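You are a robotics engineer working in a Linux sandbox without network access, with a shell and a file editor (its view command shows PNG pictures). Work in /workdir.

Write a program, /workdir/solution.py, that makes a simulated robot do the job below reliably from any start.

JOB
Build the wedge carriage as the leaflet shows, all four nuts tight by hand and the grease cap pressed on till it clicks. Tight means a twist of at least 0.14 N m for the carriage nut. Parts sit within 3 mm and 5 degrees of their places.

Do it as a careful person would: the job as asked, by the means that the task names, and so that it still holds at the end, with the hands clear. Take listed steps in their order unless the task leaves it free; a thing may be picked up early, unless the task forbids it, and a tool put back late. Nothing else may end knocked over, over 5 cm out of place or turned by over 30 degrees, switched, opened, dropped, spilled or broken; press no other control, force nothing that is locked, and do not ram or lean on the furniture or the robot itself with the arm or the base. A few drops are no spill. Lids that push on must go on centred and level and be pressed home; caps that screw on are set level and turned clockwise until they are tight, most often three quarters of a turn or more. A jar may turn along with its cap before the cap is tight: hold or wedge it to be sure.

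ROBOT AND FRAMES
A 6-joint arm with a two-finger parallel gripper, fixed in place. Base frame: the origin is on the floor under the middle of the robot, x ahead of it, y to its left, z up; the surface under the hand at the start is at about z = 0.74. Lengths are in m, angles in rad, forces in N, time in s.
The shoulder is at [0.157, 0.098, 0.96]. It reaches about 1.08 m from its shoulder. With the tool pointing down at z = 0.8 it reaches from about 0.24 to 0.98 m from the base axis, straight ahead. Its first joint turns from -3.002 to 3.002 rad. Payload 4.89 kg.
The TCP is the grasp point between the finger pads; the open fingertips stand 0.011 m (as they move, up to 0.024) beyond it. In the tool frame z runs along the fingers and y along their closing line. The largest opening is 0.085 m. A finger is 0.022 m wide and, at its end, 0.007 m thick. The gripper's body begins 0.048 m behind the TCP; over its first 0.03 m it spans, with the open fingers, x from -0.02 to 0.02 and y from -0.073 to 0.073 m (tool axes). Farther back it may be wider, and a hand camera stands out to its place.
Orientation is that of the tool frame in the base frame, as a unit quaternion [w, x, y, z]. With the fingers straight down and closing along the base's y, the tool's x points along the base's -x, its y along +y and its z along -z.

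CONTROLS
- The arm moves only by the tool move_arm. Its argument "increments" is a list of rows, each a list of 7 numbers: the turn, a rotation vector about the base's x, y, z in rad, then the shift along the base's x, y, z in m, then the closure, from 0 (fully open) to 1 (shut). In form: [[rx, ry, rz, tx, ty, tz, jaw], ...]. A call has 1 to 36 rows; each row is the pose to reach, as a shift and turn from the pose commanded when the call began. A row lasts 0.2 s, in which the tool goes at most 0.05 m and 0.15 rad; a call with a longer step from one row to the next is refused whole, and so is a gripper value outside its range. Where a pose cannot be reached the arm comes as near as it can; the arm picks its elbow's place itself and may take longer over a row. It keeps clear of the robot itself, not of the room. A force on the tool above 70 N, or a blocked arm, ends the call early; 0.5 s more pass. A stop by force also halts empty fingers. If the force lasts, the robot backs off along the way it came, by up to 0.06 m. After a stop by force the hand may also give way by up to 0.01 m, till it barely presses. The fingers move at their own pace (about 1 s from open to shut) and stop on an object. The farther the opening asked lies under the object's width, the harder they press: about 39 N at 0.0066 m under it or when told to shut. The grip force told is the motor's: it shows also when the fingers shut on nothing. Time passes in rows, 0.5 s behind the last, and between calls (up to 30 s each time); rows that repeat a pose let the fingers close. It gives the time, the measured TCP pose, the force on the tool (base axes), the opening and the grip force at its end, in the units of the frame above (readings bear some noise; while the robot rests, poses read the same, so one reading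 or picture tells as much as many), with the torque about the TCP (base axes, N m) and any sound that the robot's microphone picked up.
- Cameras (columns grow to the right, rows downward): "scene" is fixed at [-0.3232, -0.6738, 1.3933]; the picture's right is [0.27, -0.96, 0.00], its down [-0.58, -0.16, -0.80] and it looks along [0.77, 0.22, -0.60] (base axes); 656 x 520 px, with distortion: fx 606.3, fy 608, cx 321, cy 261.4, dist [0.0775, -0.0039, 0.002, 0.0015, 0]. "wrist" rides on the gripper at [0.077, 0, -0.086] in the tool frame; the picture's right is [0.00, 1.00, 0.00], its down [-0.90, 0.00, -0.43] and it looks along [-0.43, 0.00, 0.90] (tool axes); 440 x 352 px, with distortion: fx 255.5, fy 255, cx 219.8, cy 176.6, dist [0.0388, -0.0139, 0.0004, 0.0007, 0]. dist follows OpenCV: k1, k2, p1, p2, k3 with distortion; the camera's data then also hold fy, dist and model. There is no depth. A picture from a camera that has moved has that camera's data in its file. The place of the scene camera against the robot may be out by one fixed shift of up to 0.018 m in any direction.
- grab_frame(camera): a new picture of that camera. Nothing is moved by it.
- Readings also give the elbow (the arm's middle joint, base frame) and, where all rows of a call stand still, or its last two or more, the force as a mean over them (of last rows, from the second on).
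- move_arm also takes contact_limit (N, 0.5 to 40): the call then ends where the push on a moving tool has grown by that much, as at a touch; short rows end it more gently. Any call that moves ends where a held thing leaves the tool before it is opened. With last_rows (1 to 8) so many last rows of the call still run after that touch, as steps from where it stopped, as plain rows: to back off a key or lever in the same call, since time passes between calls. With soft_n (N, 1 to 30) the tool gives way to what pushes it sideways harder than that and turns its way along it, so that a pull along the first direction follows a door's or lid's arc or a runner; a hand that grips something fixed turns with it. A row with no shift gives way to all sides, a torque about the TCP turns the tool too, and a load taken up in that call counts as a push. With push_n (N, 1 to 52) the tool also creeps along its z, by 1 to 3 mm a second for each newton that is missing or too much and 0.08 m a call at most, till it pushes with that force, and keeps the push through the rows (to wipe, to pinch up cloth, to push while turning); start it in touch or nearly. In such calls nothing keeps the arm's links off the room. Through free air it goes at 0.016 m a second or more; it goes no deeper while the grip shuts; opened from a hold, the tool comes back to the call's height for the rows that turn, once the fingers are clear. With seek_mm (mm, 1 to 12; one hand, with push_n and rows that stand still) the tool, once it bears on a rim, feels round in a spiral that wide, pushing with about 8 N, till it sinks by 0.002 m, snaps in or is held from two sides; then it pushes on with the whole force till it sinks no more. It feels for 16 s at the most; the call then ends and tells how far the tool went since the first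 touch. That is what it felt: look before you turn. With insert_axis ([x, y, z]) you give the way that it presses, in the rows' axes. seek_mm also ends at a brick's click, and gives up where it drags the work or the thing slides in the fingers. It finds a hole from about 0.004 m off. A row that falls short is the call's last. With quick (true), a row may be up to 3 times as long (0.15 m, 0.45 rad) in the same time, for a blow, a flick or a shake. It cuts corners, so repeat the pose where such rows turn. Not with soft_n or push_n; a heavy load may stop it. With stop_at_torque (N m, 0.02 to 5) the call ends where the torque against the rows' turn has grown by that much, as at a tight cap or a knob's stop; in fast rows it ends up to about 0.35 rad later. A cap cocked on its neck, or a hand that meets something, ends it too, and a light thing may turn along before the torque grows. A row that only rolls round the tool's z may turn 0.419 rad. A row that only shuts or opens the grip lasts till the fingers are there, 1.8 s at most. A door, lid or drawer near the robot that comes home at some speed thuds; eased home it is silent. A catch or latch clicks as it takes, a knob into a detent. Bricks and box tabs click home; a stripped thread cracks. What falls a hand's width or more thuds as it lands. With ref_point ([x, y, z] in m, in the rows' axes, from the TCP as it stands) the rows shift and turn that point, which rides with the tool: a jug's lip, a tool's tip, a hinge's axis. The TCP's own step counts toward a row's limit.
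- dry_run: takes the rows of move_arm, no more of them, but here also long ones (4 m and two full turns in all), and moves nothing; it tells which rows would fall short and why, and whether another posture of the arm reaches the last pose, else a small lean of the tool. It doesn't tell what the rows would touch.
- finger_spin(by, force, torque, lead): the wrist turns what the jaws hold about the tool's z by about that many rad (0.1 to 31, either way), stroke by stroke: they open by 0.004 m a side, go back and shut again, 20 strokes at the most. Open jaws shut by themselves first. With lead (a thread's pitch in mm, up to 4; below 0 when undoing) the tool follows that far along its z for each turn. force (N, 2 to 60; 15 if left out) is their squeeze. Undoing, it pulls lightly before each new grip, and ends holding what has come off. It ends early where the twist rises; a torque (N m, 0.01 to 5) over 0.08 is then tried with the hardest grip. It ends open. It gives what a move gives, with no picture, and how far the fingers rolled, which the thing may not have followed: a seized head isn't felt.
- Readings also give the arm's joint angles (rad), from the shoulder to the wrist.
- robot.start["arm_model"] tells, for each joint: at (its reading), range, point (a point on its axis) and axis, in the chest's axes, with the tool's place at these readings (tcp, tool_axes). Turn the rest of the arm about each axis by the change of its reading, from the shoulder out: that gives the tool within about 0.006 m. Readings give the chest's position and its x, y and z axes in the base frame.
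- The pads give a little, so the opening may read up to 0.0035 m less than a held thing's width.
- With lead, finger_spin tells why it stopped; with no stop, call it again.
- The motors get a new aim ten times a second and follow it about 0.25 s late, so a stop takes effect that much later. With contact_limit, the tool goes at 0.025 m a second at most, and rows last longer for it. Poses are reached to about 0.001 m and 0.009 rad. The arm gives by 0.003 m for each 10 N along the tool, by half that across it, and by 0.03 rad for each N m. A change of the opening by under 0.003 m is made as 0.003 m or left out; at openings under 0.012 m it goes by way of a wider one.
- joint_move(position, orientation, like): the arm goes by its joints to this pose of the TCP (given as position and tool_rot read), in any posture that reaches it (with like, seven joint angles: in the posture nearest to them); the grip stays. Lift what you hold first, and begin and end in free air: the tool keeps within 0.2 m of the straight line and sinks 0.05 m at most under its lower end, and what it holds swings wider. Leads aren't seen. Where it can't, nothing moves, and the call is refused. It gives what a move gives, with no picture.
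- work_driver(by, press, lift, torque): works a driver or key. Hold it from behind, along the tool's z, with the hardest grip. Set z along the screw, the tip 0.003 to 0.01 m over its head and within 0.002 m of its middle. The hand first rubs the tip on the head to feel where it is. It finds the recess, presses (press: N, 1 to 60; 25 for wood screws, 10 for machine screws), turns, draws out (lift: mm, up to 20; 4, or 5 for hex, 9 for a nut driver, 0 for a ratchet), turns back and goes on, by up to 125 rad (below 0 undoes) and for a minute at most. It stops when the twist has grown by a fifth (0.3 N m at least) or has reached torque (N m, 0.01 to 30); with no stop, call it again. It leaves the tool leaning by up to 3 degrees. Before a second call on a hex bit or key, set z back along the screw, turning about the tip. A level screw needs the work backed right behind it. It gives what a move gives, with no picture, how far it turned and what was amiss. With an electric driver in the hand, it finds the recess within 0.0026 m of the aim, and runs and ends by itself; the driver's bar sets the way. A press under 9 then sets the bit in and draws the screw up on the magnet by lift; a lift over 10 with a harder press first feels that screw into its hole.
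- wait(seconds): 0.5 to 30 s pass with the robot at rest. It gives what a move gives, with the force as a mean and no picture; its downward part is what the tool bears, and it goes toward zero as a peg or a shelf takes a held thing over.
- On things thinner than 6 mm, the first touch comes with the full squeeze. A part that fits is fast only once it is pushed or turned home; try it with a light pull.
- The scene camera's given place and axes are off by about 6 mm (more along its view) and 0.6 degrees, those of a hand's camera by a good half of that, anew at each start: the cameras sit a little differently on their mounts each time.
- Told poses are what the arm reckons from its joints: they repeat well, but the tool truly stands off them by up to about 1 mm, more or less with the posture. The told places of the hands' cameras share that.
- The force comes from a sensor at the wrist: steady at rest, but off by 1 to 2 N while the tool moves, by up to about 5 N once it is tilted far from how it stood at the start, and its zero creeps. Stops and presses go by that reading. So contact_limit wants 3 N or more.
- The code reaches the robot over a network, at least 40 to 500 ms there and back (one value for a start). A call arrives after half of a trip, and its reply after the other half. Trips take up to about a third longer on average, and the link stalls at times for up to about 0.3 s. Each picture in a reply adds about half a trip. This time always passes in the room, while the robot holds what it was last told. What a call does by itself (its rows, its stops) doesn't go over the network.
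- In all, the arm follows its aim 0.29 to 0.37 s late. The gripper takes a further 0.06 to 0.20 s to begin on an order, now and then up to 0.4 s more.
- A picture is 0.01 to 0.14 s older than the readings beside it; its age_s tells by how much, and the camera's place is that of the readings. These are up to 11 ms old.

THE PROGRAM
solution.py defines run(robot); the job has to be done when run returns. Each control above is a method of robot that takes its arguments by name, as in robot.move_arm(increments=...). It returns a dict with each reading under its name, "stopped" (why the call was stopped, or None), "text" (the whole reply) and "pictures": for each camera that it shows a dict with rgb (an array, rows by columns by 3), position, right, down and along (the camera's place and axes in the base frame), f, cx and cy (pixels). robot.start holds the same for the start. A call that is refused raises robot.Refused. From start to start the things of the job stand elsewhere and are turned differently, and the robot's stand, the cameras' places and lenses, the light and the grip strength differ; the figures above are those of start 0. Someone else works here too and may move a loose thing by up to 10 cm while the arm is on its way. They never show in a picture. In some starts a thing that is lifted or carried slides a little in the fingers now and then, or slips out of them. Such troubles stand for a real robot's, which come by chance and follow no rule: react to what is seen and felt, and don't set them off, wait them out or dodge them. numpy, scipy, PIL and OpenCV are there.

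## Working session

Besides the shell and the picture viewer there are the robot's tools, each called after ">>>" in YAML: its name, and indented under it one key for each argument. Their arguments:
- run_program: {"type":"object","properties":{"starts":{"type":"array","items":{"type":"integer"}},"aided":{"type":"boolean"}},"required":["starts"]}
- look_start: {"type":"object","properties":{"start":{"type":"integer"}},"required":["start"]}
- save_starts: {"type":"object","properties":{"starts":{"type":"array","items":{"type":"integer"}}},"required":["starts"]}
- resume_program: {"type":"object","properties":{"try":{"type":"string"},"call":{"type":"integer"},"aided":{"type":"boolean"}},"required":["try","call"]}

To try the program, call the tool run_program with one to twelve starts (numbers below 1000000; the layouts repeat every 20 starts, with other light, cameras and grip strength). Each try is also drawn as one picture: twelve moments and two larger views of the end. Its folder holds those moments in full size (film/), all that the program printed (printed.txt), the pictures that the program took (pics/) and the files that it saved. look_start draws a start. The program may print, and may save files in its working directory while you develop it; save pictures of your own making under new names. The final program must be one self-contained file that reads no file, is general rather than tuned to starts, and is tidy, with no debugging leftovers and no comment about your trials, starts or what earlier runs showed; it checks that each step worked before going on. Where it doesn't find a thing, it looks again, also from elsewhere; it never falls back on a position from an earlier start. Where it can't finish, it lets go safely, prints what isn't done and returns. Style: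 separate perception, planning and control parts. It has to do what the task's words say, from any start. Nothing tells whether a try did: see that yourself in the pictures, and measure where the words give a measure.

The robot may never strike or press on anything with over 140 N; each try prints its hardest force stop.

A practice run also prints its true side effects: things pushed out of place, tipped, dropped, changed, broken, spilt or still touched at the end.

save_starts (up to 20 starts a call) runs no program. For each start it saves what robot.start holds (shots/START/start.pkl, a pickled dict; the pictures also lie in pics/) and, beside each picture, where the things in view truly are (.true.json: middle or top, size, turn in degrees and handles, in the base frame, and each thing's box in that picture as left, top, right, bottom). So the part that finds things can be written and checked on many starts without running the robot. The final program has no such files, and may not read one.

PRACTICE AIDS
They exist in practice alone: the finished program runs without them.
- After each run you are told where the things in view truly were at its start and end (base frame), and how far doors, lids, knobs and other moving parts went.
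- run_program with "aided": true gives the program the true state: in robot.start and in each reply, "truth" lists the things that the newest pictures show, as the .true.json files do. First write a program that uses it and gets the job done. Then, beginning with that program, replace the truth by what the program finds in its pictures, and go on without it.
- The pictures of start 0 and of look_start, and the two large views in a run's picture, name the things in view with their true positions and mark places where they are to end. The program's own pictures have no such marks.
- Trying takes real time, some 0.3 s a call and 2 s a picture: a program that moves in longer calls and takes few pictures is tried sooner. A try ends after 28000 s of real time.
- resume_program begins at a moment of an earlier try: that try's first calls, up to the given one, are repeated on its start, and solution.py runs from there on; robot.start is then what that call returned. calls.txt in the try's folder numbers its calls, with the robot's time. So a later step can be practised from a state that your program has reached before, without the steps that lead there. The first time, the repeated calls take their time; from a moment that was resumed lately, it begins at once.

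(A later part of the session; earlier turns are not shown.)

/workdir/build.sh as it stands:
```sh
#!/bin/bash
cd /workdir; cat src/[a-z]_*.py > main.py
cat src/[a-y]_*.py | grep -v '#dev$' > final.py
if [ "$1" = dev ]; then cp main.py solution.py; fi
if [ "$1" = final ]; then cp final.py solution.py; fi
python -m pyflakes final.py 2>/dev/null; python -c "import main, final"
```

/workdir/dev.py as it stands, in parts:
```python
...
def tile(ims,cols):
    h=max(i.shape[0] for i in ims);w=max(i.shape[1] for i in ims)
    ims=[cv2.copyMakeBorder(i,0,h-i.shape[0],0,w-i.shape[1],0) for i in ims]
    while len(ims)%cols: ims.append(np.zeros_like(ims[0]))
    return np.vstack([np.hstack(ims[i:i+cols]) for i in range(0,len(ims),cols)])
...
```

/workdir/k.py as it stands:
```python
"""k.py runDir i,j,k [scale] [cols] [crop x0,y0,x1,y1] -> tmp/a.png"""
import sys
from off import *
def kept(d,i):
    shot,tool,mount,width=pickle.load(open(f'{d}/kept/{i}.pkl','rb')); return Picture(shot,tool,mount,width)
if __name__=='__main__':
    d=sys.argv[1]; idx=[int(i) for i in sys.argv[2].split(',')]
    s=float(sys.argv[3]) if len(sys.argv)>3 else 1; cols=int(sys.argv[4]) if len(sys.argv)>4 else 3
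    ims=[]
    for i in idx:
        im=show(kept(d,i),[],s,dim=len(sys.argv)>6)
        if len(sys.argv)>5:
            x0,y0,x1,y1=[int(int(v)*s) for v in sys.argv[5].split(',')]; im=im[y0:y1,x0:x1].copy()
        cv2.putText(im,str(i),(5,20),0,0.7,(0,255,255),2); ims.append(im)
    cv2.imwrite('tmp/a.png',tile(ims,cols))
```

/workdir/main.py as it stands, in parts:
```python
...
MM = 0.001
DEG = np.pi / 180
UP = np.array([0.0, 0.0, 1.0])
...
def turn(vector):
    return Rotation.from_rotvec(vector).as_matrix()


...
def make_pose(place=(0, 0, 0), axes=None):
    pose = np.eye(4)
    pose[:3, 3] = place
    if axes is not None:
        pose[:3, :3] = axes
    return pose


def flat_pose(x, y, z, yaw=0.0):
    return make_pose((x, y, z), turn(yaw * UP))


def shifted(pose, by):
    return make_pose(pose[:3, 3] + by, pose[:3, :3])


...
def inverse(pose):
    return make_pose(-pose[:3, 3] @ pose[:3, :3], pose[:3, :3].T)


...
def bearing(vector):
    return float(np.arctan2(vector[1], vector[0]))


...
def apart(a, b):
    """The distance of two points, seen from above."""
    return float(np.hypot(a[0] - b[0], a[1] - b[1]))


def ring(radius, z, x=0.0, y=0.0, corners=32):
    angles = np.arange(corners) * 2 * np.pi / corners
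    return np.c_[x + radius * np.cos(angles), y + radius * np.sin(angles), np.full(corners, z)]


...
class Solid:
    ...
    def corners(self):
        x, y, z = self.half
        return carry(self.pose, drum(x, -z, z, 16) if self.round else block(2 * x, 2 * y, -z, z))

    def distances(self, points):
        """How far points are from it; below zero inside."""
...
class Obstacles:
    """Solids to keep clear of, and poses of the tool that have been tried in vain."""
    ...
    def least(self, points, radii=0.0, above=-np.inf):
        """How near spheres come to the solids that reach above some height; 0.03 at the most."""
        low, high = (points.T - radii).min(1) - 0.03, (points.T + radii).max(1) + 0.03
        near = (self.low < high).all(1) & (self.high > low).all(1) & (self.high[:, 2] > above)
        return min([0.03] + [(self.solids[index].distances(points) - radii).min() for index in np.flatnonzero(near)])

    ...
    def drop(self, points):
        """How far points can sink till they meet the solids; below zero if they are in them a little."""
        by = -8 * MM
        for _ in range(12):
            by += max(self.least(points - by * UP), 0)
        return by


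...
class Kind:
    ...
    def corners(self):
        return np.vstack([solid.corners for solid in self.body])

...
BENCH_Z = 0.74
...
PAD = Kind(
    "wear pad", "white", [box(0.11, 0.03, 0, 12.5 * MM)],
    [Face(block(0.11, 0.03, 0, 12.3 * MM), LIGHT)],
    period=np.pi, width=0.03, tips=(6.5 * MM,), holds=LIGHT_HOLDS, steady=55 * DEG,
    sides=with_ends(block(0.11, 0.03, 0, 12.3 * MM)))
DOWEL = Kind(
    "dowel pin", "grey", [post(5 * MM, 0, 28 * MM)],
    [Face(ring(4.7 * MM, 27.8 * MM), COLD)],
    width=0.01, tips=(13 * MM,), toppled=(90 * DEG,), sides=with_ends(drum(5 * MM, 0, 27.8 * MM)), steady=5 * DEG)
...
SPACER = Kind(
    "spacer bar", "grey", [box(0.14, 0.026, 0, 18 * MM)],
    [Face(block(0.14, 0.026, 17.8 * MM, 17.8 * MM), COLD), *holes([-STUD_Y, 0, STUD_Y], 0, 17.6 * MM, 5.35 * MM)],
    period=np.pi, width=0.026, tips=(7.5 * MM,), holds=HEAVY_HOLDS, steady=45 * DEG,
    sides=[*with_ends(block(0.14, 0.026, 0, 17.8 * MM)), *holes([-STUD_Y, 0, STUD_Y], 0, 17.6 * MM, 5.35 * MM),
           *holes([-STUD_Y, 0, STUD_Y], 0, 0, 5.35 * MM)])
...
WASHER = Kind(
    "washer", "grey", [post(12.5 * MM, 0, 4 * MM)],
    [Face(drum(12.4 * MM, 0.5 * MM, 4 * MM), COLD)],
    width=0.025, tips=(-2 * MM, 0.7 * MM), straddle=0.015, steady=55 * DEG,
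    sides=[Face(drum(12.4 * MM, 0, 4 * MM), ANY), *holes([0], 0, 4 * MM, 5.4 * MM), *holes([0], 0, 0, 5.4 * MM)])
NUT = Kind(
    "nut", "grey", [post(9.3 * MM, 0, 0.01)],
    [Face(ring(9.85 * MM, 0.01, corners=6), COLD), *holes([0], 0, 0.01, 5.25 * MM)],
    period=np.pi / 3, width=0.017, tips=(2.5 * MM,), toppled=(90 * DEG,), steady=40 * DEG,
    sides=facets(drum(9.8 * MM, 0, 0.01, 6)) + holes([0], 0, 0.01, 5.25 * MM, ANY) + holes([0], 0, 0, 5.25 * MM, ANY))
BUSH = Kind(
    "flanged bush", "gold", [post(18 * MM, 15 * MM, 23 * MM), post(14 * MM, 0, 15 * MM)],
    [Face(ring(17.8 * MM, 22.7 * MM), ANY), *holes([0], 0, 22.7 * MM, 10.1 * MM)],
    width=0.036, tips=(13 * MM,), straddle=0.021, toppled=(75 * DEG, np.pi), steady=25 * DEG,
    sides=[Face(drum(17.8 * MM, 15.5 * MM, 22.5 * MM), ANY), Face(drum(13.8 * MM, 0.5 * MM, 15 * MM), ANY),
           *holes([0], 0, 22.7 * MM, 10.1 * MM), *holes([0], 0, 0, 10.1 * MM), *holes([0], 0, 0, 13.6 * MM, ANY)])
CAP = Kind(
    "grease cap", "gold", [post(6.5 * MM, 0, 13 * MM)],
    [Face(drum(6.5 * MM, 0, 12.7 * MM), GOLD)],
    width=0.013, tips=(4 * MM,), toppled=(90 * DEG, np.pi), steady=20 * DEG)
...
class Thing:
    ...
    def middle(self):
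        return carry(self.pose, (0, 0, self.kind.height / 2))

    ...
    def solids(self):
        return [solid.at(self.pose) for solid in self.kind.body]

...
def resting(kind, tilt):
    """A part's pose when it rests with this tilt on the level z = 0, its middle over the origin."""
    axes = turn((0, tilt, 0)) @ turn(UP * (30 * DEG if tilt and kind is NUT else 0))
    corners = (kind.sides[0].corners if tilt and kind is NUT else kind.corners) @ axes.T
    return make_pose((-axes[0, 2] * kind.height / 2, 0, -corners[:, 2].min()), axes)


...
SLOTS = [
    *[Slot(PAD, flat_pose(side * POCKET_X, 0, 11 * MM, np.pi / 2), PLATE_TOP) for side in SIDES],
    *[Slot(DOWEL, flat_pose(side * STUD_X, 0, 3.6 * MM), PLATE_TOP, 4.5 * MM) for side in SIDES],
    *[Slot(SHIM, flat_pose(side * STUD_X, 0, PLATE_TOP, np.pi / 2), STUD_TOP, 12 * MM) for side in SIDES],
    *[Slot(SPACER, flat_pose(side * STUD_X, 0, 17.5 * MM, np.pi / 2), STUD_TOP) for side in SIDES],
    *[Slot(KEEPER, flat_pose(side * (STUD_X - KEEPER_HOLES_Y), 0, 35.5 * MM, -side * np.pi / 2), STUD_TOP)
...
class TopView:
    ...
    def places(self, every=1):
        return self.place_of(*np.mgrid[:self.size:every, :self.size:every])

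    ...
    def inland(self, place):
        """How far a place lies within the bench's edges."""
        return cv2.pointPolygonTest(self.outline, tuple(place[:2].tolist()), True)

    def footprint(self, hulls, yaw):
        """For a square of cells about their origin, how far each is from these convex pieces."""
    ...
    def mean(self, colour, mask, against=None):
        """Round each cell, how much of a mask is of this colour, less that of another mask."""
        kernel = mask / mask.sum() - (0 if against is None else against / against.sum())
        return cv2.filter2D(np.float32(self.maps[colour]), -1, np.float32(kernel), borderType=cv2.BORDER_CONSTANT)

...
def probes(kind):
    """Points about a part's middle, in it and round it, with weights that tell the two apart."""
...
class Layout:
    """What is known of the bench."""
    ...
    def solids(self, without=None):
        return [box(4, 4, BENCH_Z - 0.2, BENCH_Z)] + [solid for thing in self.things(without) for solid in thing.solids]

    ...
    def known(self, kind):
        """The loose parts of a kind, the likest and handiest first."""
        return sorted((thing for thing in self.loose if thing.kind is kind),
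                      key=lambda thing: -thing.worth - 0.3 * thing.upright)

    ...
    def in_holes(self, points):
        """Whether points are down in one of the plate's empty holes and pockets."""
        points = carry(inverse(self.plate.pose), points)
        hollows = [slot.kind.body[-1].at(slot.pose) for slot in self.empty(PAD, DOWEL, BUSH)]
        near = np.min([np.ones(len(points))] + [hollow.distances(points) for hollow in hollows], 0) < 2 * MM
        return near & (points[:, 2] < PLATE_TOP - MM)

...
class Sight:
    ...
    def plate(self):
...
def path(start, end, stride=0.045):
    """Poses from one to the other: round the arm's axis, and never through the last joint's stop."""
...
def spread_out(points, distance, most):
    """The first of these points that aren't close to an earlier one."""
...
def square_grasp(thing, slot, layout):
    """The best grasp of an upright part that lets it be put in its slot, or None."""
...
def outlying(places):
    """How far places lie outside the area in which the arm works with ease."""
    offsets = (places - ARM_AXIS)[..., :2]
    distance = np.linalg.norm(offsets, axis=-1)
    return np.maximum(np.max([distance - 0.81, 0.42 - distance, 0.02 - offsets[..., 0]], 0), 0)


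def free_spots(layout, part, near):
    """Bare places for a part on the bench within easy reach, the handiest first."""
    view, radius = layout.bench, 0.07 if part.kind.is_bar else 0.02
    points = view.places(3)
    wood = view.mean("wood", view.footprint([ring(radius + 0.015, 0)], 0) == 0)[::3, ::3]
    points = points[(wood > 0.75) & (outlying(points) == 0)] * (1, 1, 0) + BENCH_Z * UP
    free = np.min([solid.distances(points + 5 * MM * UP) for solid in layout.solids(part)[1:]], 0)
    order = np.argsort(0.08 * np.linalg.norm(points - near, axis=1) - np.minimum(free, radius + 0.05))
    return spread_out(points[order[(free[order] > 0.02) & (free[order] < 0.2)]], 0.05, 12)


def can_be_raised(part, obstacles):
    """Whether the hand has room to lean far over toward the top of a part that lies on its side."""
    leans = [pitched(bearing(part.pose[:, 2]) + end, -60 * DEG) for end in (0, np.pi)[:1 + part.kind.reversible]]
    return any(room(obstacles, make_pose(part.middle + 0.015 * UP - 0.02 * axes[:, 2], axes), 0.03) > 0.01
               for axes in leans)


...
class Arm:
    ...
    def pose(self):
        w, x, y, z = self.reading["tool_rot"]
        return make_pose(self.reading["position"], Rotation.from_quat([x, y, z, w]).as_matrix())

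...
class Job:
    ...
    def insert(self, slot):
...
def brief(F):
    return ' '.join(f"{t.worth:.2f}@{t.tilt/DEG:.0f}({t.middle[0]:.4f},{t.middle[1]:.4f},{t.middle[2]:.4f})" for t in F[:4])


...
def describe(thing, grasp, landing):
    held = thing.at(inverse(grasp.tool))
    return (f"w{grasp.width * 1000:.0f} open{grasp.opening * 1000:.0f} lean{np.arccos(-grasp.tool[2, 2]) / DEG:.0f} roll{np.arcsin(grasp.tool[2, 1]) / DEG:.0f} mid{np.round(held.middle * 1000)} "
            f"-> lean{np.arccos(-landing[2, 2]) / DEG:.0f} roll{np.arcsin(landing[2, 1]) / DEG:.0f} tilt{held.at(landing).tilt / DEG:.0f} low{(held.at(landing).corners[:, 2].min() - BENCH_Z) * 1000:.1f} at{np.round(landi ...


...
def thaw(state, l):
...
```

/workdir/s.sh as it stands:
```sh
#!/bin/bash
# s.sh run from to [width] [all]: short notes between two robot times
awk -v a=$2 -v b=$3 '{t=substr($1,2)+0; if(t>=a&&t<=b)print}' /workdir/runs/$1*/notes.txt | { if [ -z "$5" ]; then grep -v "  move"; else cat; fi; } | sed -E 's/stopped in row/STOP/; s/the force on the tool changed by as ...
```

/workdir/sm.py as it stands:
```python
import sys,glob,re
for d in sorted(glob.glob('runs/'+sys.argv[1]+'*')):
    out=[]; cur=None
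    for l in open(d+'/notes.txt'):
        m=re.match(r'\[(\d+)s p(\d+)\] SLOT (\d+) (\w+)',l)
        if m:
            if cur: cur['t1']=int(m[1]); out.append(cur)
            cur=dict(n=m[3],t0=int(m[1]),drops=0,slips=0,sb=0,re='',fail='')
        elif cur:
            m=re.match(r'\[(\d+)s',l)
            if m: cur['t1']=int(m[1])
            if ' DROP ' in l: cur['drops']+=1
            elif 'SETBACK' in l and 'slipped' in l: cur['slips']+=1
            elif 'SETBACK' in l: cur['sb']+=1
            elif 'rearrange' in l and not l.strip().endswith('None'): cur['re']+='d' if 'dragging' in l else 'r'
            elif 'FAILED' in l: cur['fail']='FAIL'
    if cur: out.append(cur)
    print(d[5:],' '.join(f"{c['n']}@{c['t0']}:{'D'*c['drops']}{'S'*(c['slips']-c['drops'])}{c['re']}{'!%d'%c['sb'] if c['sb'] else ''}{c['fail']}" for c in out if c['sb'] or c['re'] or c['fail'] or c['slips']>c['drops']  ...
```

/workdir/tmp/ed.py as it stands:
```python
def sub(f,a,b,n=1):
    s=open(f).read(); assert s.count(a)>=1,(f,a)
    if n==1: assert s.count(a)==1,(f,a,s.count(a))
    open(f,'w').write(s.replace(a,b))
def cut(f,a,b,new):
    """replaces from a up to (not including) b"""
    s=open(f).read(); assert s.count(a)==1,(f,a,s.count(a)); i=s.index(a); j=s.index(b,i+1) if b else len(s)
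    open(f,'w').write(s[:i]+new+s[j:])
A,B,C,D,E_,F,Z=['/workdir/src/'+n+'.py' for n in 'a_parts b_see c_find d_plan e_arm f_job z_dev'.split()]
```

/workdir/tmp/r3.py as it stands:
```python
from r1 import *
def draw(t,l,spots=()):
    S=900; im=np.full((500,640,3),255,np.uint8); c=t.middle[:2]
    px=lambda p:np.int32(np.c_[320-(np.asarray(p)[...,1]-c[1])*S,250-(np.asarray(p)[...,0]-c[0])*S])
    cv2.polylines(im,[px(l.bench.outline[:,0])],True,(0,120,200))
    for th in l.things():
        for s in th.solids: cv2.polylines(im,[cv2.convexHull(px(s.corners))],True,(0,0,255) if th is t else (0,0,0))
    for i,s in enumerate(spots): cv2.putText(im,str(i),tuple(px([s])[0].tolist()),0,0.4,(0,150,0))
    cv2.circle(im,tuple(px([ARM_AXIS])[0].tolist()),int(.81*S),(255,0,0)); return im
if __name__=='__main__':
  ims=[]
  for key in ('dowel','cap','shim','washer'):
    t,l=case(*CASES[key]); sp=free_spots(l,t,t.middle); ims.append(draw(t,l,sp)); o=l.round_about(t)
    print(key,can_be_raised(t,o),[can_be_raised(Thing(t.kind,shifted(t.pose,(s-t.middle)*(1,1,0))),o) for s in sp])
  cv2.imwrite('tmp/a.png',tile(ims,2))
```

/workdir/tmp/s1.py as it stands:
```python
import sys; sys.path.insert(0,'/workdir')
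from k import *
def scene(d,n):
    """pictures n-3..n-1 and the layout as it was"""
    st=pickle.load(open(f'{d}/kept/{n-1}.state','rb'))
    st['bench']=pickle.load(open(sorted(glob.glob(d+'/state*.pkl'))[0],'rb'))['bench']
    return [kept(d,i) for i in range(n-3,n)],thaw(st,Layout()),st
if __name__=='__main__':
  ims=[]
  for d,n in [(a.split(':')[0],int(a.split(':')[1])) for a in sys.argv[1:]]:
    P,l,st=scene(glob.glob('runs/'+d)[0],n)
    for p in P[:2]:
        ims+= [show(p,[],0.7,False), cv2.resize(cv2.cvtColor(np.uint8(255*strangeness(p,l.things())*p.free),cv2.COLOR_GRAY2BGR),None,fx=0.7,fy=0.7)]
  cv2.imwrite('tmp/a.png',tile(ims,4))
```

```bash
cd /workdir && cat > tmp/mc.py <<'E'
"""planner Monte Carlo: a part falls near its carry path; is a square grasp reached?"""
from s1 import *
from multiprocessing import Pool
import re
RUNS={}
for d in sorted(glob.glob('runs/0[23]*')):
    if len(glob.glob(d+'/state*.pkl'))>=19: RUNS[int(d.split('start')[1])%20]=d
def make(seed):
    rng=np.random.default_rng(seed); d=RUNS[rng.choice(sorted(RUNS))]; n=int(rng.integers(20))
    while True:
        f=f'{d}/state{n}.pkl'
        if os.path.exists(f):
            l=thaw(pickle.load(open(f,'rb')),Layout()); slot=SLOTS[n]; kind=slot.kind
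            if l.known(kind) and l.board: break
        n=int(rng.integers(20))
    src=l.known(kind)[0]; l.loose.remove(src); goal=(l.plate.pose@slot.pose)[:3,3]; ground=Obstacles(l.solids())
    for _ in range(300):
        at=src.middle+(goal-src.middle)*rng.random()+rng.normal(0,0.025 if kind.is_bar else 0.04,3)
        tilt=0.0 if rng.random()<(0.85 if kind.is_bar or kind is WASHER else 0.6 if kind is NUT else 0.25) else None
        if tilt is None and kind in (PAD,SPACER): rest=make_pose((0,kind.height/2,kind.width/2),turn((np.pi/2,0,0)))
        else: rest=resting(kind,rng.choice(kind.toppled) if tilt is None and kind.toppled else 0.0)
        t=Thing(kind,flat_pose(*at[:2],BENCH_Z+0.07,rng.uniform(0,7))@rest)
        fall=ground.drop(t.skin); 
        for _ in range(3): fall+=max(ground.least(t.skin-fall*UP),0)
        t.pose=shifted(t.pose,-fall*UP); low=t.corners[:,2].min()
        if l.bench.inland(t.middle)<0.02 or ground.least(t.skin)>0.5*MM: continue
        pts=t.middle+np.outer((-1,1),t.pose[:3,0])*(0.01 if kind.is_bar else 0); pts[:,2]=low
        dense=t.middle+probes(kind)[0][probes(kind)[1]>0]@t.pose[:3,:3].T
        if ground.least(dense)<0 or any(s.round and s.distances(dense).min()<1*MM for s in ground.solids): continue
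        if all(ground.least(p[None])<0.6*MM for p in pts) and not l.in_holes(pts-2*MM*UP).any(): break
    l.loose.append(t); return d,n,slot,t,l
def solve(seed,talk=False):
    d,n,slot,t,l=make(seed); t0=time.time(); log=''; tried=[]; first=f"{seed} {d[-3:]} slot{n} {t.kind.name[-6:]} {brief([t])[4:]}"
    for step in range(9):
        tried.append(t.middle); k=sum(apart(t.middle,p)<0.01 for p in tried)
        if square_grasp(t,slot,l): return first,log,True,time.time()-t0
        drag_first=(t.upright and t.kind not in (DOWEL,NUT,CAP))!=(k%3==0)
        for f in (dragging,regrasp) if drag_first else (regrasp,dragging):
            plan=f(t,l)
            if plan: break
        if not plan: return first,log+'X',False,time.time()-t0
        if f is dragging:
            log+='d'; l.shunned.append(plan[0]); t.pose=shifted(t.pose,(plan[1]-plan[0])[:3,3])
            g=Obstacles(l.solids(t)); fall=g.drop(t.skin)
            for _ in range(2): fall+=max(g.least(t.skin-fall*UP),0)
            t.pose=shifted(t.pose,-fall*UP)
            if talk: print('drag',np.round((plan[1]-plan[0])[:3,3],3),brief([t]))
        else:
            if talk: print(describe(t,*plan))
            log+='r'; l.shunned+=[plan[0].tool,plan[1]]
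            t.pose=plan[1]@inverse(plan[0].tool)@t.pose; up=t.tilt<t.kind.steady+.02 or t.kind.reversible and t.tilt>np.pi-t.kind.steady-.02
            if t.kind.is_bar: t.pose=flat_pose(*t.middle[:2],BENCH_Z,bearing(t.pose[:,0]))@(np.eye(4) if up else make_pose((0,t.kind.height/2,t.kind.width/2),turn((np.pi/2,0,0))))
            else: t.pose=flat_pose(*t.middle[:2],BENCH_Z,bearing(t.pose[:,2]))@resting(t.kind,0 if up else np.pi if t.tilt>150*DEG else 90*DEG if t.kind is not BUSH else 75*DEG)
    return first,log,False,time.time()-t0
if __name__=='__main__':
    seeds=range(int(sys.argv[1]),int(sys.argv[2])) if len(sys.argv)==3 else [int(a) for a in sys.argv[1].split(',')]
    R=Pool(2).map(solve,seeds,1)
    for first,log,ok,T in R:
        if not ok or len(log)>3 or len(R)<25: print(first,log,ok,round(T))
    print(len(RUNS),'layouts',sum(not r[2] for r in R),'of',len(R),'failed; steps',np.bincount([len(r[1]) for r in R if r[2]]),'longest',round(max(r[3] for r in R)))
E
time timeout 570 python tmp/mc.py 0 300
```

```text
12 layouts 0 of 300 failed; steps [213  69  18] longest 6
real	1m16.557s
user	2m25.701s
sys	0m0.526s
```

```bash
cd /workdir && time timeout 575 python tmp/mc.py 300 2200
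```

```text
756 433 slot5 s shim @0(0.5103,-0.5295,0.7408) dX False 1
1563 437 slot7 er bar @0(0.3340,-0.5928,0.7490) dX False 1
1849 406 slot19 se cap @180(0.5065,-0.6172,0.7465) rrrrrrr True 7
1890 339 slot3 el pin @90(0.4692,-0.9261,0.7450) X False 3
12 layouts 3 of 1900 failed; steps [1323  438  131    4    0    0    0    1] longest 12
real	8m12.118s
user	16m7.252s
sys	0m0.999s
```

```bash
cd /workdir && cat > tmp/mc2.py <<'E'
from mc import *
from r3 import draw
ims=[]
for seed in map(int,sys.argv[1:]):
    d,n,slot,t,l=make(seed); ims.append(draw(t,l,free_spots(l,t,t.middle))); print(solve(seed,True))
cv2.imwrite('tmp/a.png',tile(ims,2))
E
python tmp/mc2.py 756 1563 1849 1890 | cut -c1-170
```

```text
drag [-0.002  0.006  0.   ] 1.00@0(0.5088,-0.5237,0.7408)
('756 433 slot5 s shim @0(0.5103,-0.5295,0.7408)', 'dX', False, 1.1525592803955078)
drag [ 0.005 -0.003  0.   ] 1.00@0(0.3393,-0.5957,0.7490)
('1563 437 slot7 er bar @0(0.3340,-0.5928,0.7490)', 'dX', False, 0.7153060436248779)
w13 open27 lean0 roll0 mid[ 4.  0. 19.] -> lean0 roll0 tilt180 low-0.7 at[ 0.503 -0.667]
w13 open27 lean60 roll-0 mid[-7.  0. 23.] -> lean15 roll0 tilt105 low-1.4 at[ 0.511 -0.662]
w13 open27 lean0 roll0 mid[ 4.  0. 19.] -> leannan roll0 tilt90 low-0.7 at[ 0.496 -0.672]
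w13 open27 lean0 roll-0 mid[ 4. -0. 19.] -> leannan roll0 tilt90 low-0.7 at[ 0.502 -0.673]
w13 open27 lean0 roll-0 mid[-4.  0. 19.] -> leannan roll0 tilt90 low-0.7 at[ 0.497 -0.666]
w13 open27 lean20 roll-0 mid[-7. -0. 19.] -> lean0 roll0 tilt70 low-2.5 at[ 0.641 -0.47 ]
w13 open27 lean60 roll0 mid[-7.  0. 23.] -> lean15 roll0 tilt15 low-1.4 at[ 0.638 -0.459]
('1849 406 slot19 se cap @180(0.5065,-0.6172,0.7465)', 'rrrrrrr', True, 7.64249324798584)
('1890 339 slot3 el pin @90(0.4692,-0.9261,0.7450)', 'X', False, 3.41755747795105)/workdir/main.py:2358: RuntimeWarning: invalid value encountered in arccos
  f"-> lean{np.arccos(-landing[2, 2]) / DEG:.0f} roll{np.arcsin(landing[2, 1]) / DEG:.0f} tilt{held.at(landing).tilt / DEG:.0f} low{(held.at(landing).corners[:, 2].min() - BENCH_Z) * 1000:.1f} at{np.round(landing[:2, 3], 3)}")
```

View /workdir/tmp/a.png

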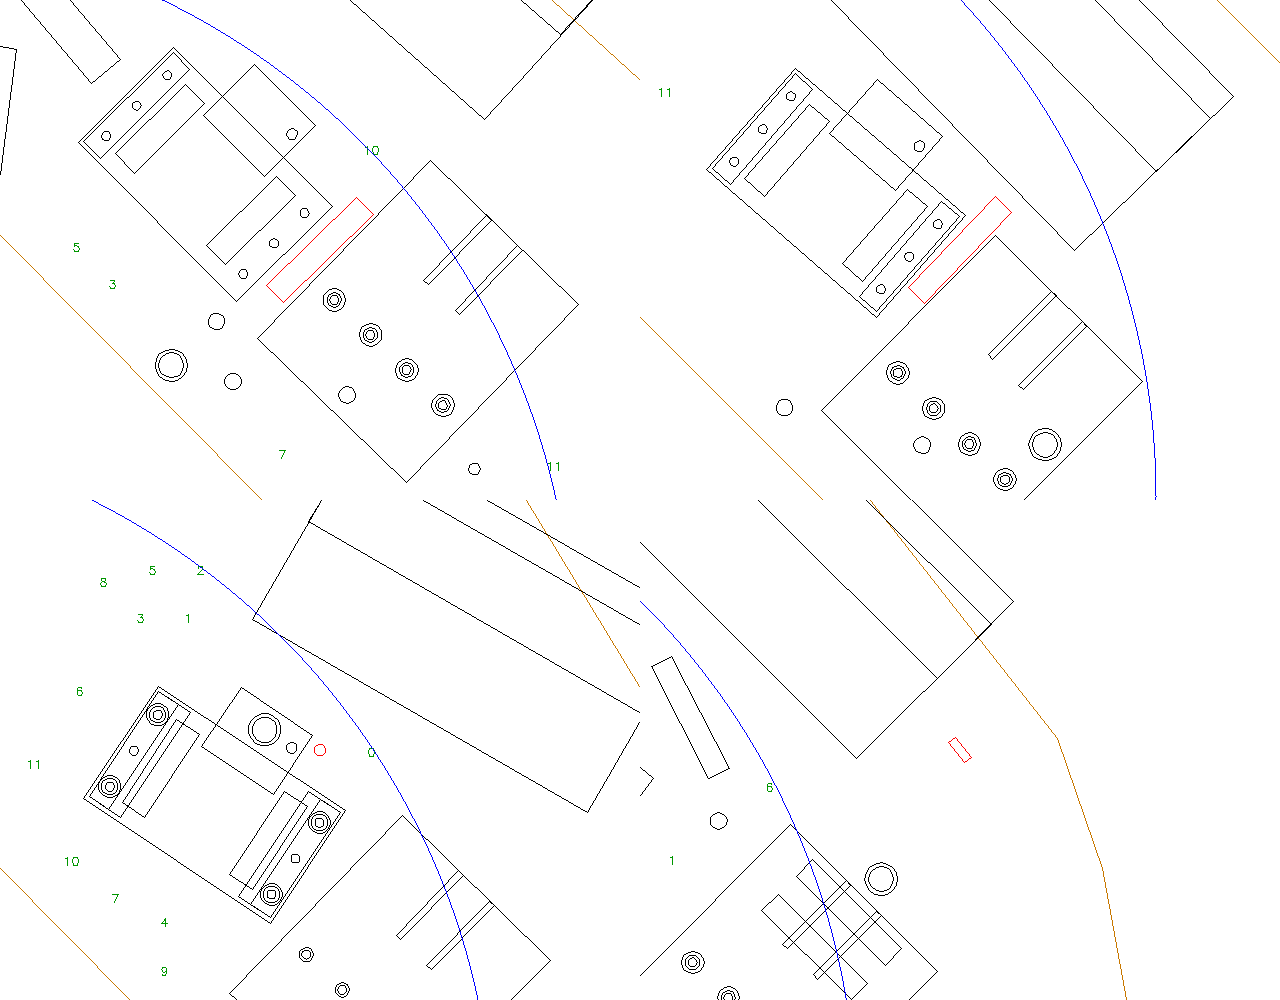

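```bash
cd /workdir && python - <<'E'
import sys; sys.path.insert(0,'tmp')
from ed import *
cut(D,"def free_spots(","def can_be_raised",'''def free_spots(layout, part, near):
    """Other bare places for a part on the bench within easy reach, the handiest first."""
    view, radius = layout.bench, 0.07 if part.kind.is_bar else 0.02
    points = view.places(3)
    wood = view.mean("wood", view.footprint([ring(radius + 0.015, 0)], 0) == 0)[::3, ::3]
    points = points[(wood > 0.75) & (outlying(points) == 0)] * (1, 1, 0) + BENCH_Z * UP
    free = np.min([solid.distances(points + 5 * MM * UP) for solid in layout.solids(part)[1:]], 0)
    away = np.linalg.norm(points - near, axis=1)
    order = np.argsort(0.08 * away - np.minimum(free, radius + 0.05))
    return spread_out(points[order[((free > 0.02) & (free < 0.2) & (away > 0.06))[order]]], 0.05, 12)


''')
E
./build.sh; awk 'length>120' final.py; python tmp/mc.py 1849,1850 2>/dev/null; timeout 500 python tmp/mc.py 3000 3600; python tmp/r1.py dowel cap 2>/dev/null; cat main.py x3.py > solution.py
```

```text
1849 406 slot19 se cap @180(0.5065,-0.6172,0.7465) rrr True 4
1850 406 slot18 d bush @0(0.4045,-0.5151,0.7669)  True 0
12 layouts 0 of 2 failed; steps [1 0 0 1] longest 4
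12 layouts 0 of 600 failed; steps [448 119  32   1] longest 11
dowel 0.70@90(0.4992,-0.6700,0.7450)
  regrasp w10 open24 lean0 roll0 mid[12.  0. 21.] -> lean0 roll0 tilt90 low-1.2 at[ 0.646 -0.48 ] 2.1 s
  regrasp w10 open24 lean40 roll0 mid[ 4. -0. 27.] -> lean50 roll0 tilt0 low-3.4 at[ 0.714 -0.422] 1.6 s
  square grasp
cap 0.91@90(0.0919,-0.8102,0.7465)
  regrasp w13 open27 lean0 roll0 mid[ 4. -0. 19.] -> lean0 roll0 tilt90 low-0.7 at[ 0.092 -0.57 ] 0.5 s
  regrasp w13 open27 lean60 roll0 mid[-7. -0. 23.] -> lean15 roll0 tilt15 low-1.4 at[ 0.144 -0.499] 0.5 s
  square grasp
```

>>> run_program:
  starts: [442,444,445,447,450,458]
  aided: true

```text
start 442: the program ran to its end; ended at 2121 s after 1055 calls; force stops 1, the hardest at 70 N; side effects: none; picture: runs/031_start442/film.png
truly, at the start (base frame, m): carriage plate middle [0.455, -0.441, 0.769], turned -137.0 degrees; wear pad middle [0.692, -0.294, 0.746], turned 143.0 degrees; dowel pin middle [0.291, -0.387, 0.754], turned 2.0 degrees; brass shim middle [0.285, -0.66, 0.763], turned -45.0 degrees; spacer bar middle [0.527, -0.226, 0.749], turned 42.0 degrees; keeper bar middle [0.637, -0.121, 0.745], turned -138.0 degrees; thick washer middle [0.268, -0.524, 0.764], turned -135.0 degrees; thick washer middle [0.228, -0.564, 0.764], turned -135.0 degrees; wear pad middle [0.686, -0.413, 0.746], turned 139.0 degrees; dowel pin middle [0.55, -0.577, 0.754], turned 124.0 degrees; brass shim middle [0.323, -0.698, 0.763], turned -45.0 degrees; spacer bar middle [0.583, -0.172, 0.749], turned -134.0 degrees; keeper bar middle [0.817, -0.119, 0.745], turned 31.0 degrees; thick washer middle [0.189, -0.603, 0.764], turned -135.0 degrees; thick washer middle [0.149, -0.643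, 0.764], turned -135.0 degrees; flanged bush middle [0.446, -0.664, 0.751], turned 31.0 degrees
truly, at the end (base frame, m): carriage plate middle [0.455, -0.441, 0.769], turned -137.0 degrees; wear pad middle [0.385, -0.472, 0.757], turned 43.0 degrees; dowel pin middle [0.358, -0.496, 0.758], turned 122.0 degrees; brass shim middle [0.518, -0.35, 0.757], turned -138.0 degrees; spacer bar middle [0.527, -0.226, 0.749], turned 42.0 degrees; keeper bar middle [0.637, -0.121, 0.745], turned -138.0 degrees; thick washer middle [0.268, -0.524, 0.764], turned -135.0 degrees; thick washer middle [0.228, -0.564, 0.764], turned -135.0 degrees; wear pad middle [0.491, -0.374, 0.757], turned 42.0 degrees; dowel pin middle [0.518, -0.35, 0.758], turned 176.0 degrees; brass shim middle [0.302, -0.489, 0.741], turned 47.0 degrees; spacer bar middle [0.583, -0.172, 0.749], turned -134.0 degrees; keeper bar middle [0.817, -0.119, 0.745], turned 31.0 degrees; thick washer middle [0.189, -0.603, 0.764], turned -135.0 degrees; thick washer middle [0.149, -0.643, 0.764], turned -135.0 degrees; flanged bush middle [0.506, -0.497, 0.752], turned 96.0 degrees
FAILED 5 brass shim

start 444: the program ran to its end; ended at 6108 s after 2199 calls; force stops 0; side effects: wc nut2 on the floor; picture: runs/031_start444/film.png
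truly, at the start (base frame, m): carriage plate middle [0.47, -0.363, 0.769], turned 136.0 degrees; wear pad middle [0.704, -0.242, 0.746], turned 148.0 degrees; dowel pin middle [0.33, -0.421, 0.754], turned -132.0 degrees; brass shim middle [0.32, -0.624, 0.763], turned -45.0 degrees; spacer bar middle [0.558, -0.217, 0.749], turned -129.0 degrees; keeper bar middle [0.591, -0.132, 0.745], turned 25.0 degrees; thick washer middle [0.303, -0.489, 0.764], turned -135.0 degrees; thick washer middle [0.264, -0.528, 0.764], turned -135.0 degrees; wear pad middle [0.826, -0.317, 0.746], turned 42.0 degrees; dowel pin middle [0.306, -0.373, 0.754], turned -48.0 degrees; brass shim middle [0.358, -0.663, 0.763], turned -45.0 degrees; spacer bar middle [0.741, -0.034, 0.749], turned -173.0 degrees; keeper bar middle [0.839, -0.166, 0.745], turned 93.0 degrees; thick washer middle [0.224, -0.568, 0.764], turned -135.0 degrees; thick washer middle [0.184, -0.607, 0.764], turned -135.0 degrees; flanged bush middle [0.407, -0.733, 0.751], turned 107.0 degrees
truly, at the end (base frame, m): carriage plate middle [0.47, -0.363, 0.769], turned 136.0 degrees; wear pad middle [0.436, -0.295, 0.757], turned -44.0 degrees; dowel pin middle [0.655, -0.529, 0.745], turned -40.0 degrees; brass shim middle [0.565, -0.42, 0.757], turned -44.0 degrees; spacer bar middle [0.41, -0.27, 0.766], turned 136.0 degrees; keeper bar middle [0.559, -0.414, 0.78], turned -44.0 degrees; thick washer middle [0.599, -0.385, 0.787], turned -110.0 degrees; thick washer middle [0.377, -0.305, 0.787], turned -111.0 degrees; wear pad middle [0.539, -0.395, 0.757], turned 136.0 degrees; brass shim middle [0.409, -0.27, 0.757], turned -44.0 degrees; spacer bar middle [0.565, -0.42, 0.766], turned 136.0 degrees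; keeper bar middle [0.415, -0.276, 0.78], turned 136.0 degrees; thick washer middle [0.442, -0.235, 0.787], turned 77.0 degrees; thick washer middle [0.532, -0.454, 0.787], turned -68.0 degrees; flanged bush middle [0.418, -0.417, 0.752], turned 124.0 degrees; carriage nut middle [0.598, -0.385, 0.795], turned -78.0 degrees
FAILED 3 dowel pin
FAILED 17 nut

start 445: the program ran to its end; ended at 3774 s after 1408 calls; force stops 0; side effects: none; picture: runs/031_start445/film.png
truly, at the start (base frame, m): carriage plate middle [0.421, -0.378, 0.769], turned -135.0 degrees; wear pad middle [0.628, -0.301, 0.746], turned -68.0 degrees; dowel pin middle [0.179, -0.406, 0.754], turned 102.0 degrees; brass shim middle [0.277, -0.62, 0.763], turned -45.0 degrees; spacer bar middle [0.34, -0.25, 0.749], turned 125.0 degrees; keeper bar middle [0.572, -0.1, 0.745], turned -123.0 degrees; thick washer middle [0.26, -0.484, 0.764], turned -135.0 degrees; thick washer middle [0.22, -0.524, 0.764], turned -135.0 degrees; wear pad middle [0.773, -0.234, 0.746], turned 18.0 degrees; dowel pin middle [0.471, -0.502, 0.754], turned 147.0 degrees; brass shim middle [0.315, -0.658, 0.763], turned -45.0 degrees; spacer bar middle [0.486, -0.161, 0.749], turned -111.0 degrees; keeper bar middle [0.695, -0.039, 0.745], turned -135.0 degrees; thick washer middle [0.181, -0.563, 0.764], turned -135.0 degrees; thick washer middle [0.141, -0.603, 0.764], turned -135.0 degrees; flanged bush middle [0.048, -0.575, 0.751], turned 87.0 degrees
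truly, at the end (base frame, m): carriage plate middle [0.421, -0.378, 0.769], turned -135.0 degrees; wear pad middle [0.352, -0.411, 0.757], turned -135.0 degrees; spacer bar middle [0.48, -0.284, 0.766], turned 45.0 degrees; keeper bar middle [0.332, -0.431, 0.78], turned -135.0 degrees; thick washer middle [0.445, -0.25, 0.787], turned -114.0 degrees; thick washer middle [0.292, -0.403, 0.787], turned -68.0 degrees; wear pad middle [0.454, -0.31, 0.757], turned 45.0 degrees; spacer bar middle [0.327, -0.437, 0.766], turned -135.0 degrees; keeper bar middle [0.474, -0.29, 0.78], turned 45.0 degrees; thick washer middle [0.513, -0.318, 0.787], turned -90.0 degrees; thick washer middle [0.36, -0.471, 0.787], turned 158.0 degrees; flanged bush middle [0.474, -0.431, 0.752], turned 2.0 degrees; carriage nut middle [0.445, -0.25, 0.795], turned -79.0 degrees; carriage nut middle [0.361, -0.471, 0.795], turned 97.0 degrees; carriage nut middle [0.293, -0.403, 0.795], turned -137.0 degrees; carriage nut middle [0.513, -0.318, 0.795], turned 39.0 degrees
solution.py:2359: RuntimeWarning: invalid value encountered in arccos
  f"-> lean{np.arccos(-landing[2, 2]) / DEG:.0f} roll{np.arcsin(landing[2, 1]) / DEG:.0f} tilt{held.at(landing).tilt / DEG:.0f} low{(held.at(landing).corners[:, 2].min() - BENCH_Z) * 1000:.1f} at{np.round(landing[:2, 3], 3)}")

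start 447: the program ran to its end; ended at 2614 s after 1112 calls; force stops 0; side effects: wc spacer0 on the floor; picture: runs/031_start447/film.png
truly, at the start (base frame, m): carriage plate middle [0.424, -0.433, 0.769], turned 123.0 degrees; wear pad middle [0.539, -0.269, 0.746], turned -141.0 degrees; dowel pin middle [0.33, -0.544, 0.754], turned -61.0 degrees; brass shim middle [0.25, -0.695, 0.763], turned -45.0 degrees; spacer bar middle [0.44, -0.161, 0.749], turned 133.0 degrees; keeper bar middle [0.663, -0.121, 0.745], turned 141.0 degrees; thick washer middle [0.233, -0.559, 0.764], turned -135.0 degrees; thick washer middle [0.193, -0.599, 0.764], turned -135.0 degrees; wear pad middle [0.625, -0.374, 0.746], turned 75.0 degrees; dowel pin middle [0.136, -0.827, 0.754], turned 85.0 degrees; brass shim middle [0.288, -0.733, 0.763], turned -45.0 degrees; spacer bar middle [0.65, -0.277, 0.749], turned 52.0 degrees; keeper bar middle [0.808, -0.388, 0.745], turned 10.0 degrees; thick washer middle [0.153, -0.639, 0.764], turned -135.0 degrees; thick washer middle [0.114, -0.678, 0.764], turned -135.0 degrees; flanged bush middle [0.067, -0.646, 0.765], turned -36.0 degrees
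truly, at the end (base frame, m): carriage plate middle [0.424, -0.433, 0.769], turned 123.0 degrees; wear pad middle [0.406, -0.359, 0.757], turned 123.0 degrees; brass shim middle [0.504, -0.51, 0.757], turned 123.0 degrees; keeper bar middle [0.663, -0.121, 0.745], turned 141.0 degrees; thick washer middle [0.232, -0.559, 0.764], turned -141.0 degrees; thick washer middle [0.193, -0.599, 0.764], turned -135.0 degrees; wear pad middle [0.485, -0.479, 0.757], turned -57.0 degrees; dowel pin middle [0.386, -0.328, 0.758], turned 104.0 degrees; brass shim middle [0.386, -0.329, 0.757], turned -57.0 degrees; spacer bar middle [0.504, -0.51, 0.766], turned -57.0 degrees; keeper bar middle [0.808, -0.388, 0.745], turned 10.0 degrees; thick washer middle [0.153, -0.639, 0.764], turned -135.0 degrees; thick washer middle [0.114, -0.678, 0.764], turned -135.0 degrees; flanged bush middle [0.362, -0.474, 0.752], turned 47.0 degrees; carriage nut middle [0.273, -0.5, 0.745], turned 15.0 degrees; carriage nut middle [0.102, -0.515, 0.745], turned -178.0 degrees
FAILED 7 spacer bar

start 450: the program ran to its end; ended at 3461 s after 1281 calls; force stops 0; side effects: none; picture: runs/031_start450/film.png
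truly, at the start (base frame, m): carriage plate middle [0.544, -0.423, 0.769], turned -147.0 degrees; wear pad middle [1.003, -0.358, 0.746], turned 160.0 degrees; dowel pin middle [0.353, -0.885, 0.754], turned 139.0 degrees; brass shim middle [0.426, -0.73, 0.763], turned -45.0 degrees; spacer bar middle [0.741, -0.523, 0.749], turned -173.0 degrees; keeper bar middle [0.785, -0.207, 0.745], turned -122.0 degrees; thick washer middle [0.409, -0.595, 0.764], turned -135.0 degrees; thick washer middle [0.37, -0.634, 0.764], turned -135.0 degrees; wear pad middle [0.839, -0.447, 0.746], turned -176.0 degrees; dowel pin middle [0.323, -0.852, 0.754], turned -178.0 degrees; brass shim middle [0.465, -0.769, 0.763], turned -45.0 degrees; spacer bar middle [0.7, -0.24, 0.749], turned 34.0 degrees; keeper bar middle [0.88, -0.099, 0.745], turned 39.0 degrees; thick washer middle [0.33, -0.674, 0.764], turned -135.0 degrees; thick washer middle [0.291, -0.713, 0.764], turned -135.0 degrees; flanged bush middle [0.605, -0.595, 0.751], turned -54.0 degrees
truly, at the end (base frame, m): carriage plate middle [0.544, -0.423, 0.769], turned -147.0 degrees; wear pad middle [0.591, -0.363, 0.757], turned -147.0 degrees; keeper bar middle [0.447, -0.456, 0.78], turned -147.0 degrees; thick washer middle [0.466, -0.501, 0.787], turned 55.0 degrees; wear pad middle [0.47, -0.441, 0.757], turned 33.0 degrees; keeper bar middle [0.614, -0.348, 0.78], turned 33.0 degrees; thick washer middle [0.647, -0.383, 0.787], turned -91.0 degrees; thick washer middle [0.595, -0.303, 0.787], turned -33.0 degrees; flanged bush middle [0.585, -0.486, 0.752], turned -5.0 degrees; carriage nut middle [0.647, -0.383, 0.795], turned -34.0 degrees; carriage nut middle [0.595, -0.303, 0.795], turned 89.0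 degrees; carriage nut middle [0.466, -0.501, 0.795], turned 85.0 degrees; grease cap middle [0.555, -0.505, 0.767], turned -31.0 degrees; carriage parts board middle [0.384, -0.688, 0.755], turned -135.0 degrees; leaflet middle [0.845, -0.724, 0.873], turned -135.0 degrees

start 458: the program ran to its end; ended at 3989 s after 1399 calls; force stops 0; side effects: none; picture: runs/031_start458/film.png
truly, at the start (base frame, m): carriage plate middle [0.415, -0.396, 0.769], turned -129.0 degrees; wear pad middle [0.656, -0.146, 0.746], turned 113.0 degrees; dowel pin middle [0.165, -0.375, 0.754], turned -176.0 degrees; brass shim middle [0.25, -0.624, 0.763], turned -45.0 degrees; spacer bar middle [0.31, -0.239, 0.749], turned 158.0 degrees; keeper bar middle [0.658, -0.289, 0.745], turned 45.0 degrees; thick washer middle [0.233, -0.489, 0.764], turned -135.0 degrees; thick washer middle [0.193, -0.528, 0.764], turned -135.0 degrees; wear pad middle [0.569, -0.293, 0.746], turned -133.0 degrees; dowel pin middle [0.15, -0.758, 0.754], turned 9.0 degrees; brass shim middle [0.288, -0.663, 0.763], turned -45.0 degrees; spacer bar middle [0.541, -0.121, 0.749], turned -47.0 degrees; keeper bar middle [0.766, -0.019, 0.745], turned 156.0 degrees; thick washer middle [0.153, -0.568, 0.764], turned -135.0 degrees; thick washer middle [0.114, -0.607, 0.764], turned -135.0 degrees; flanged bush middle [0.22, -0.329, 0.751], turned -123.0 degrees
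truly, at the end (base frame, m): carriage plate middle [0.415, -0.396, 0.769], turned -129.0 degrees; wear pad middle [0.35, -0.435, 0.757], turned 51.0 degrees; brass shim middle [0.327, -0.463, 0.757], turned -130.0 degrees; spacer bar middle [0.327, -0.463, 0.766], turned -129.0 degrees; keeper bar middle [0.333, -0.457, 0.78], turned -129.0 degrees; thick washer middle [0.427, -0.265, 0.787], turned -31.0 degrees; thick washer middle [0.501, -0.327, 0.787], turned 163.0 degrees; wear pad middle [0.442, -0.324, 0.757], turned -129.0 degrees; brass shim middle [0.464, -0.297, 0.757], turned -130.0 degrees; spacer bar middle [0.465, -0.296, 0.766], turned 50.0 degrees; keeper bar middle [0.459, -0.302, 0.78], turned 50.0 degrees; thick washer middle [0.29, -0.432, 0.787], turned -60.0 degrees; thick washer middle [0.364, -0.493, 0.787], turned 86.0 degrees; flanged bush middle [0.473, -0.443, 0.752], turned 92.0 degrees; carriage nut middle [0.501, -0.327, 0.795], turned -17.0 degrees; carriage nut middle [0.427, -0.266, 0.795], turned 50.0 degrees
```

```bash
cd /workdir; python sm.py 031 | cut -c1-230; cat > v.sh <<'E'
#!/bin/bash
# v.sh run t0 t1 lines: condensed notes
./s.sh $1 $2 $3 260 | grep -v "closed\|plate \[\|slide\|0\.[0-9]* TRUE *$" | sed -E 's/(wear|brass|grease|flanged) //; s/ (bar|pin)//; s/0\.([0-9]{3})[0-9]/.\1/g; s/ skims.*//; s/ open[0-9]+//; s/rearrange //; s/roll-?0 //g; s/array//g; s/ fit \[[^]]*\]//' | grep -v "^\S* \S* [a-zL]* *[a-z]* *L*0\.[0-9][0-9](" | cut -c1-${5:-140} | head -${4:-40}
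E
chmod +x v.sh
```

```text
031_start442 2@311:Dr 3@513:Drr 4@756:Dr!1 5@941:Dd!10FAIL 18@1647:DDr 19@1909:Drrr | drops 8 slots 8 end 2120
031_start444 1@269:D!1 2@381:DSr 3@864:FAIL 4@1744:DD 5@2493:Dd 13@3210:DSr 14@3360:S 15@3605:S 16@3840:D!2 17@4660:FAIL 18@5478:DDSrrrrr | drops 14 slots 20 end 6108
031_start445 1@236:DS 3@441:Drr 4@1146:DSr 12@1950:S 14@2125:SSr 15@2473:S 16@2775:Dr 19@3450:DDSrrr | drops 12 slots 20 end 3774
031_start447 0@142:!1 1@256:Dr 2@420:Drr 4@791:DS 5@924:DSSSrr 7@1275:DFAIL 19@2200:DDrrrrrrr!1 | drops 9 slots 10 end 2614
031_start450 0@154:d 2@401:Drr 3@628:Dr 5@974:DSSSd 9@1464:Ddr 10@1687:Dr 13@2022:Dr 15@2368:S 18@3076:Dr 19@3266:DDr | drops 13 slots 20 end 3461
031_start458 2@285:Dr 3@522:Dr 4@705:DSrd 6@1052:Dr 9@1382:Dr 13@1835:Dr 14@1982:DS!1 15@2290:DSr!1 16@2684:Dr!1 17@3362:Dr 18@3645:DDr | drops 18 slots 20 end 3989
```

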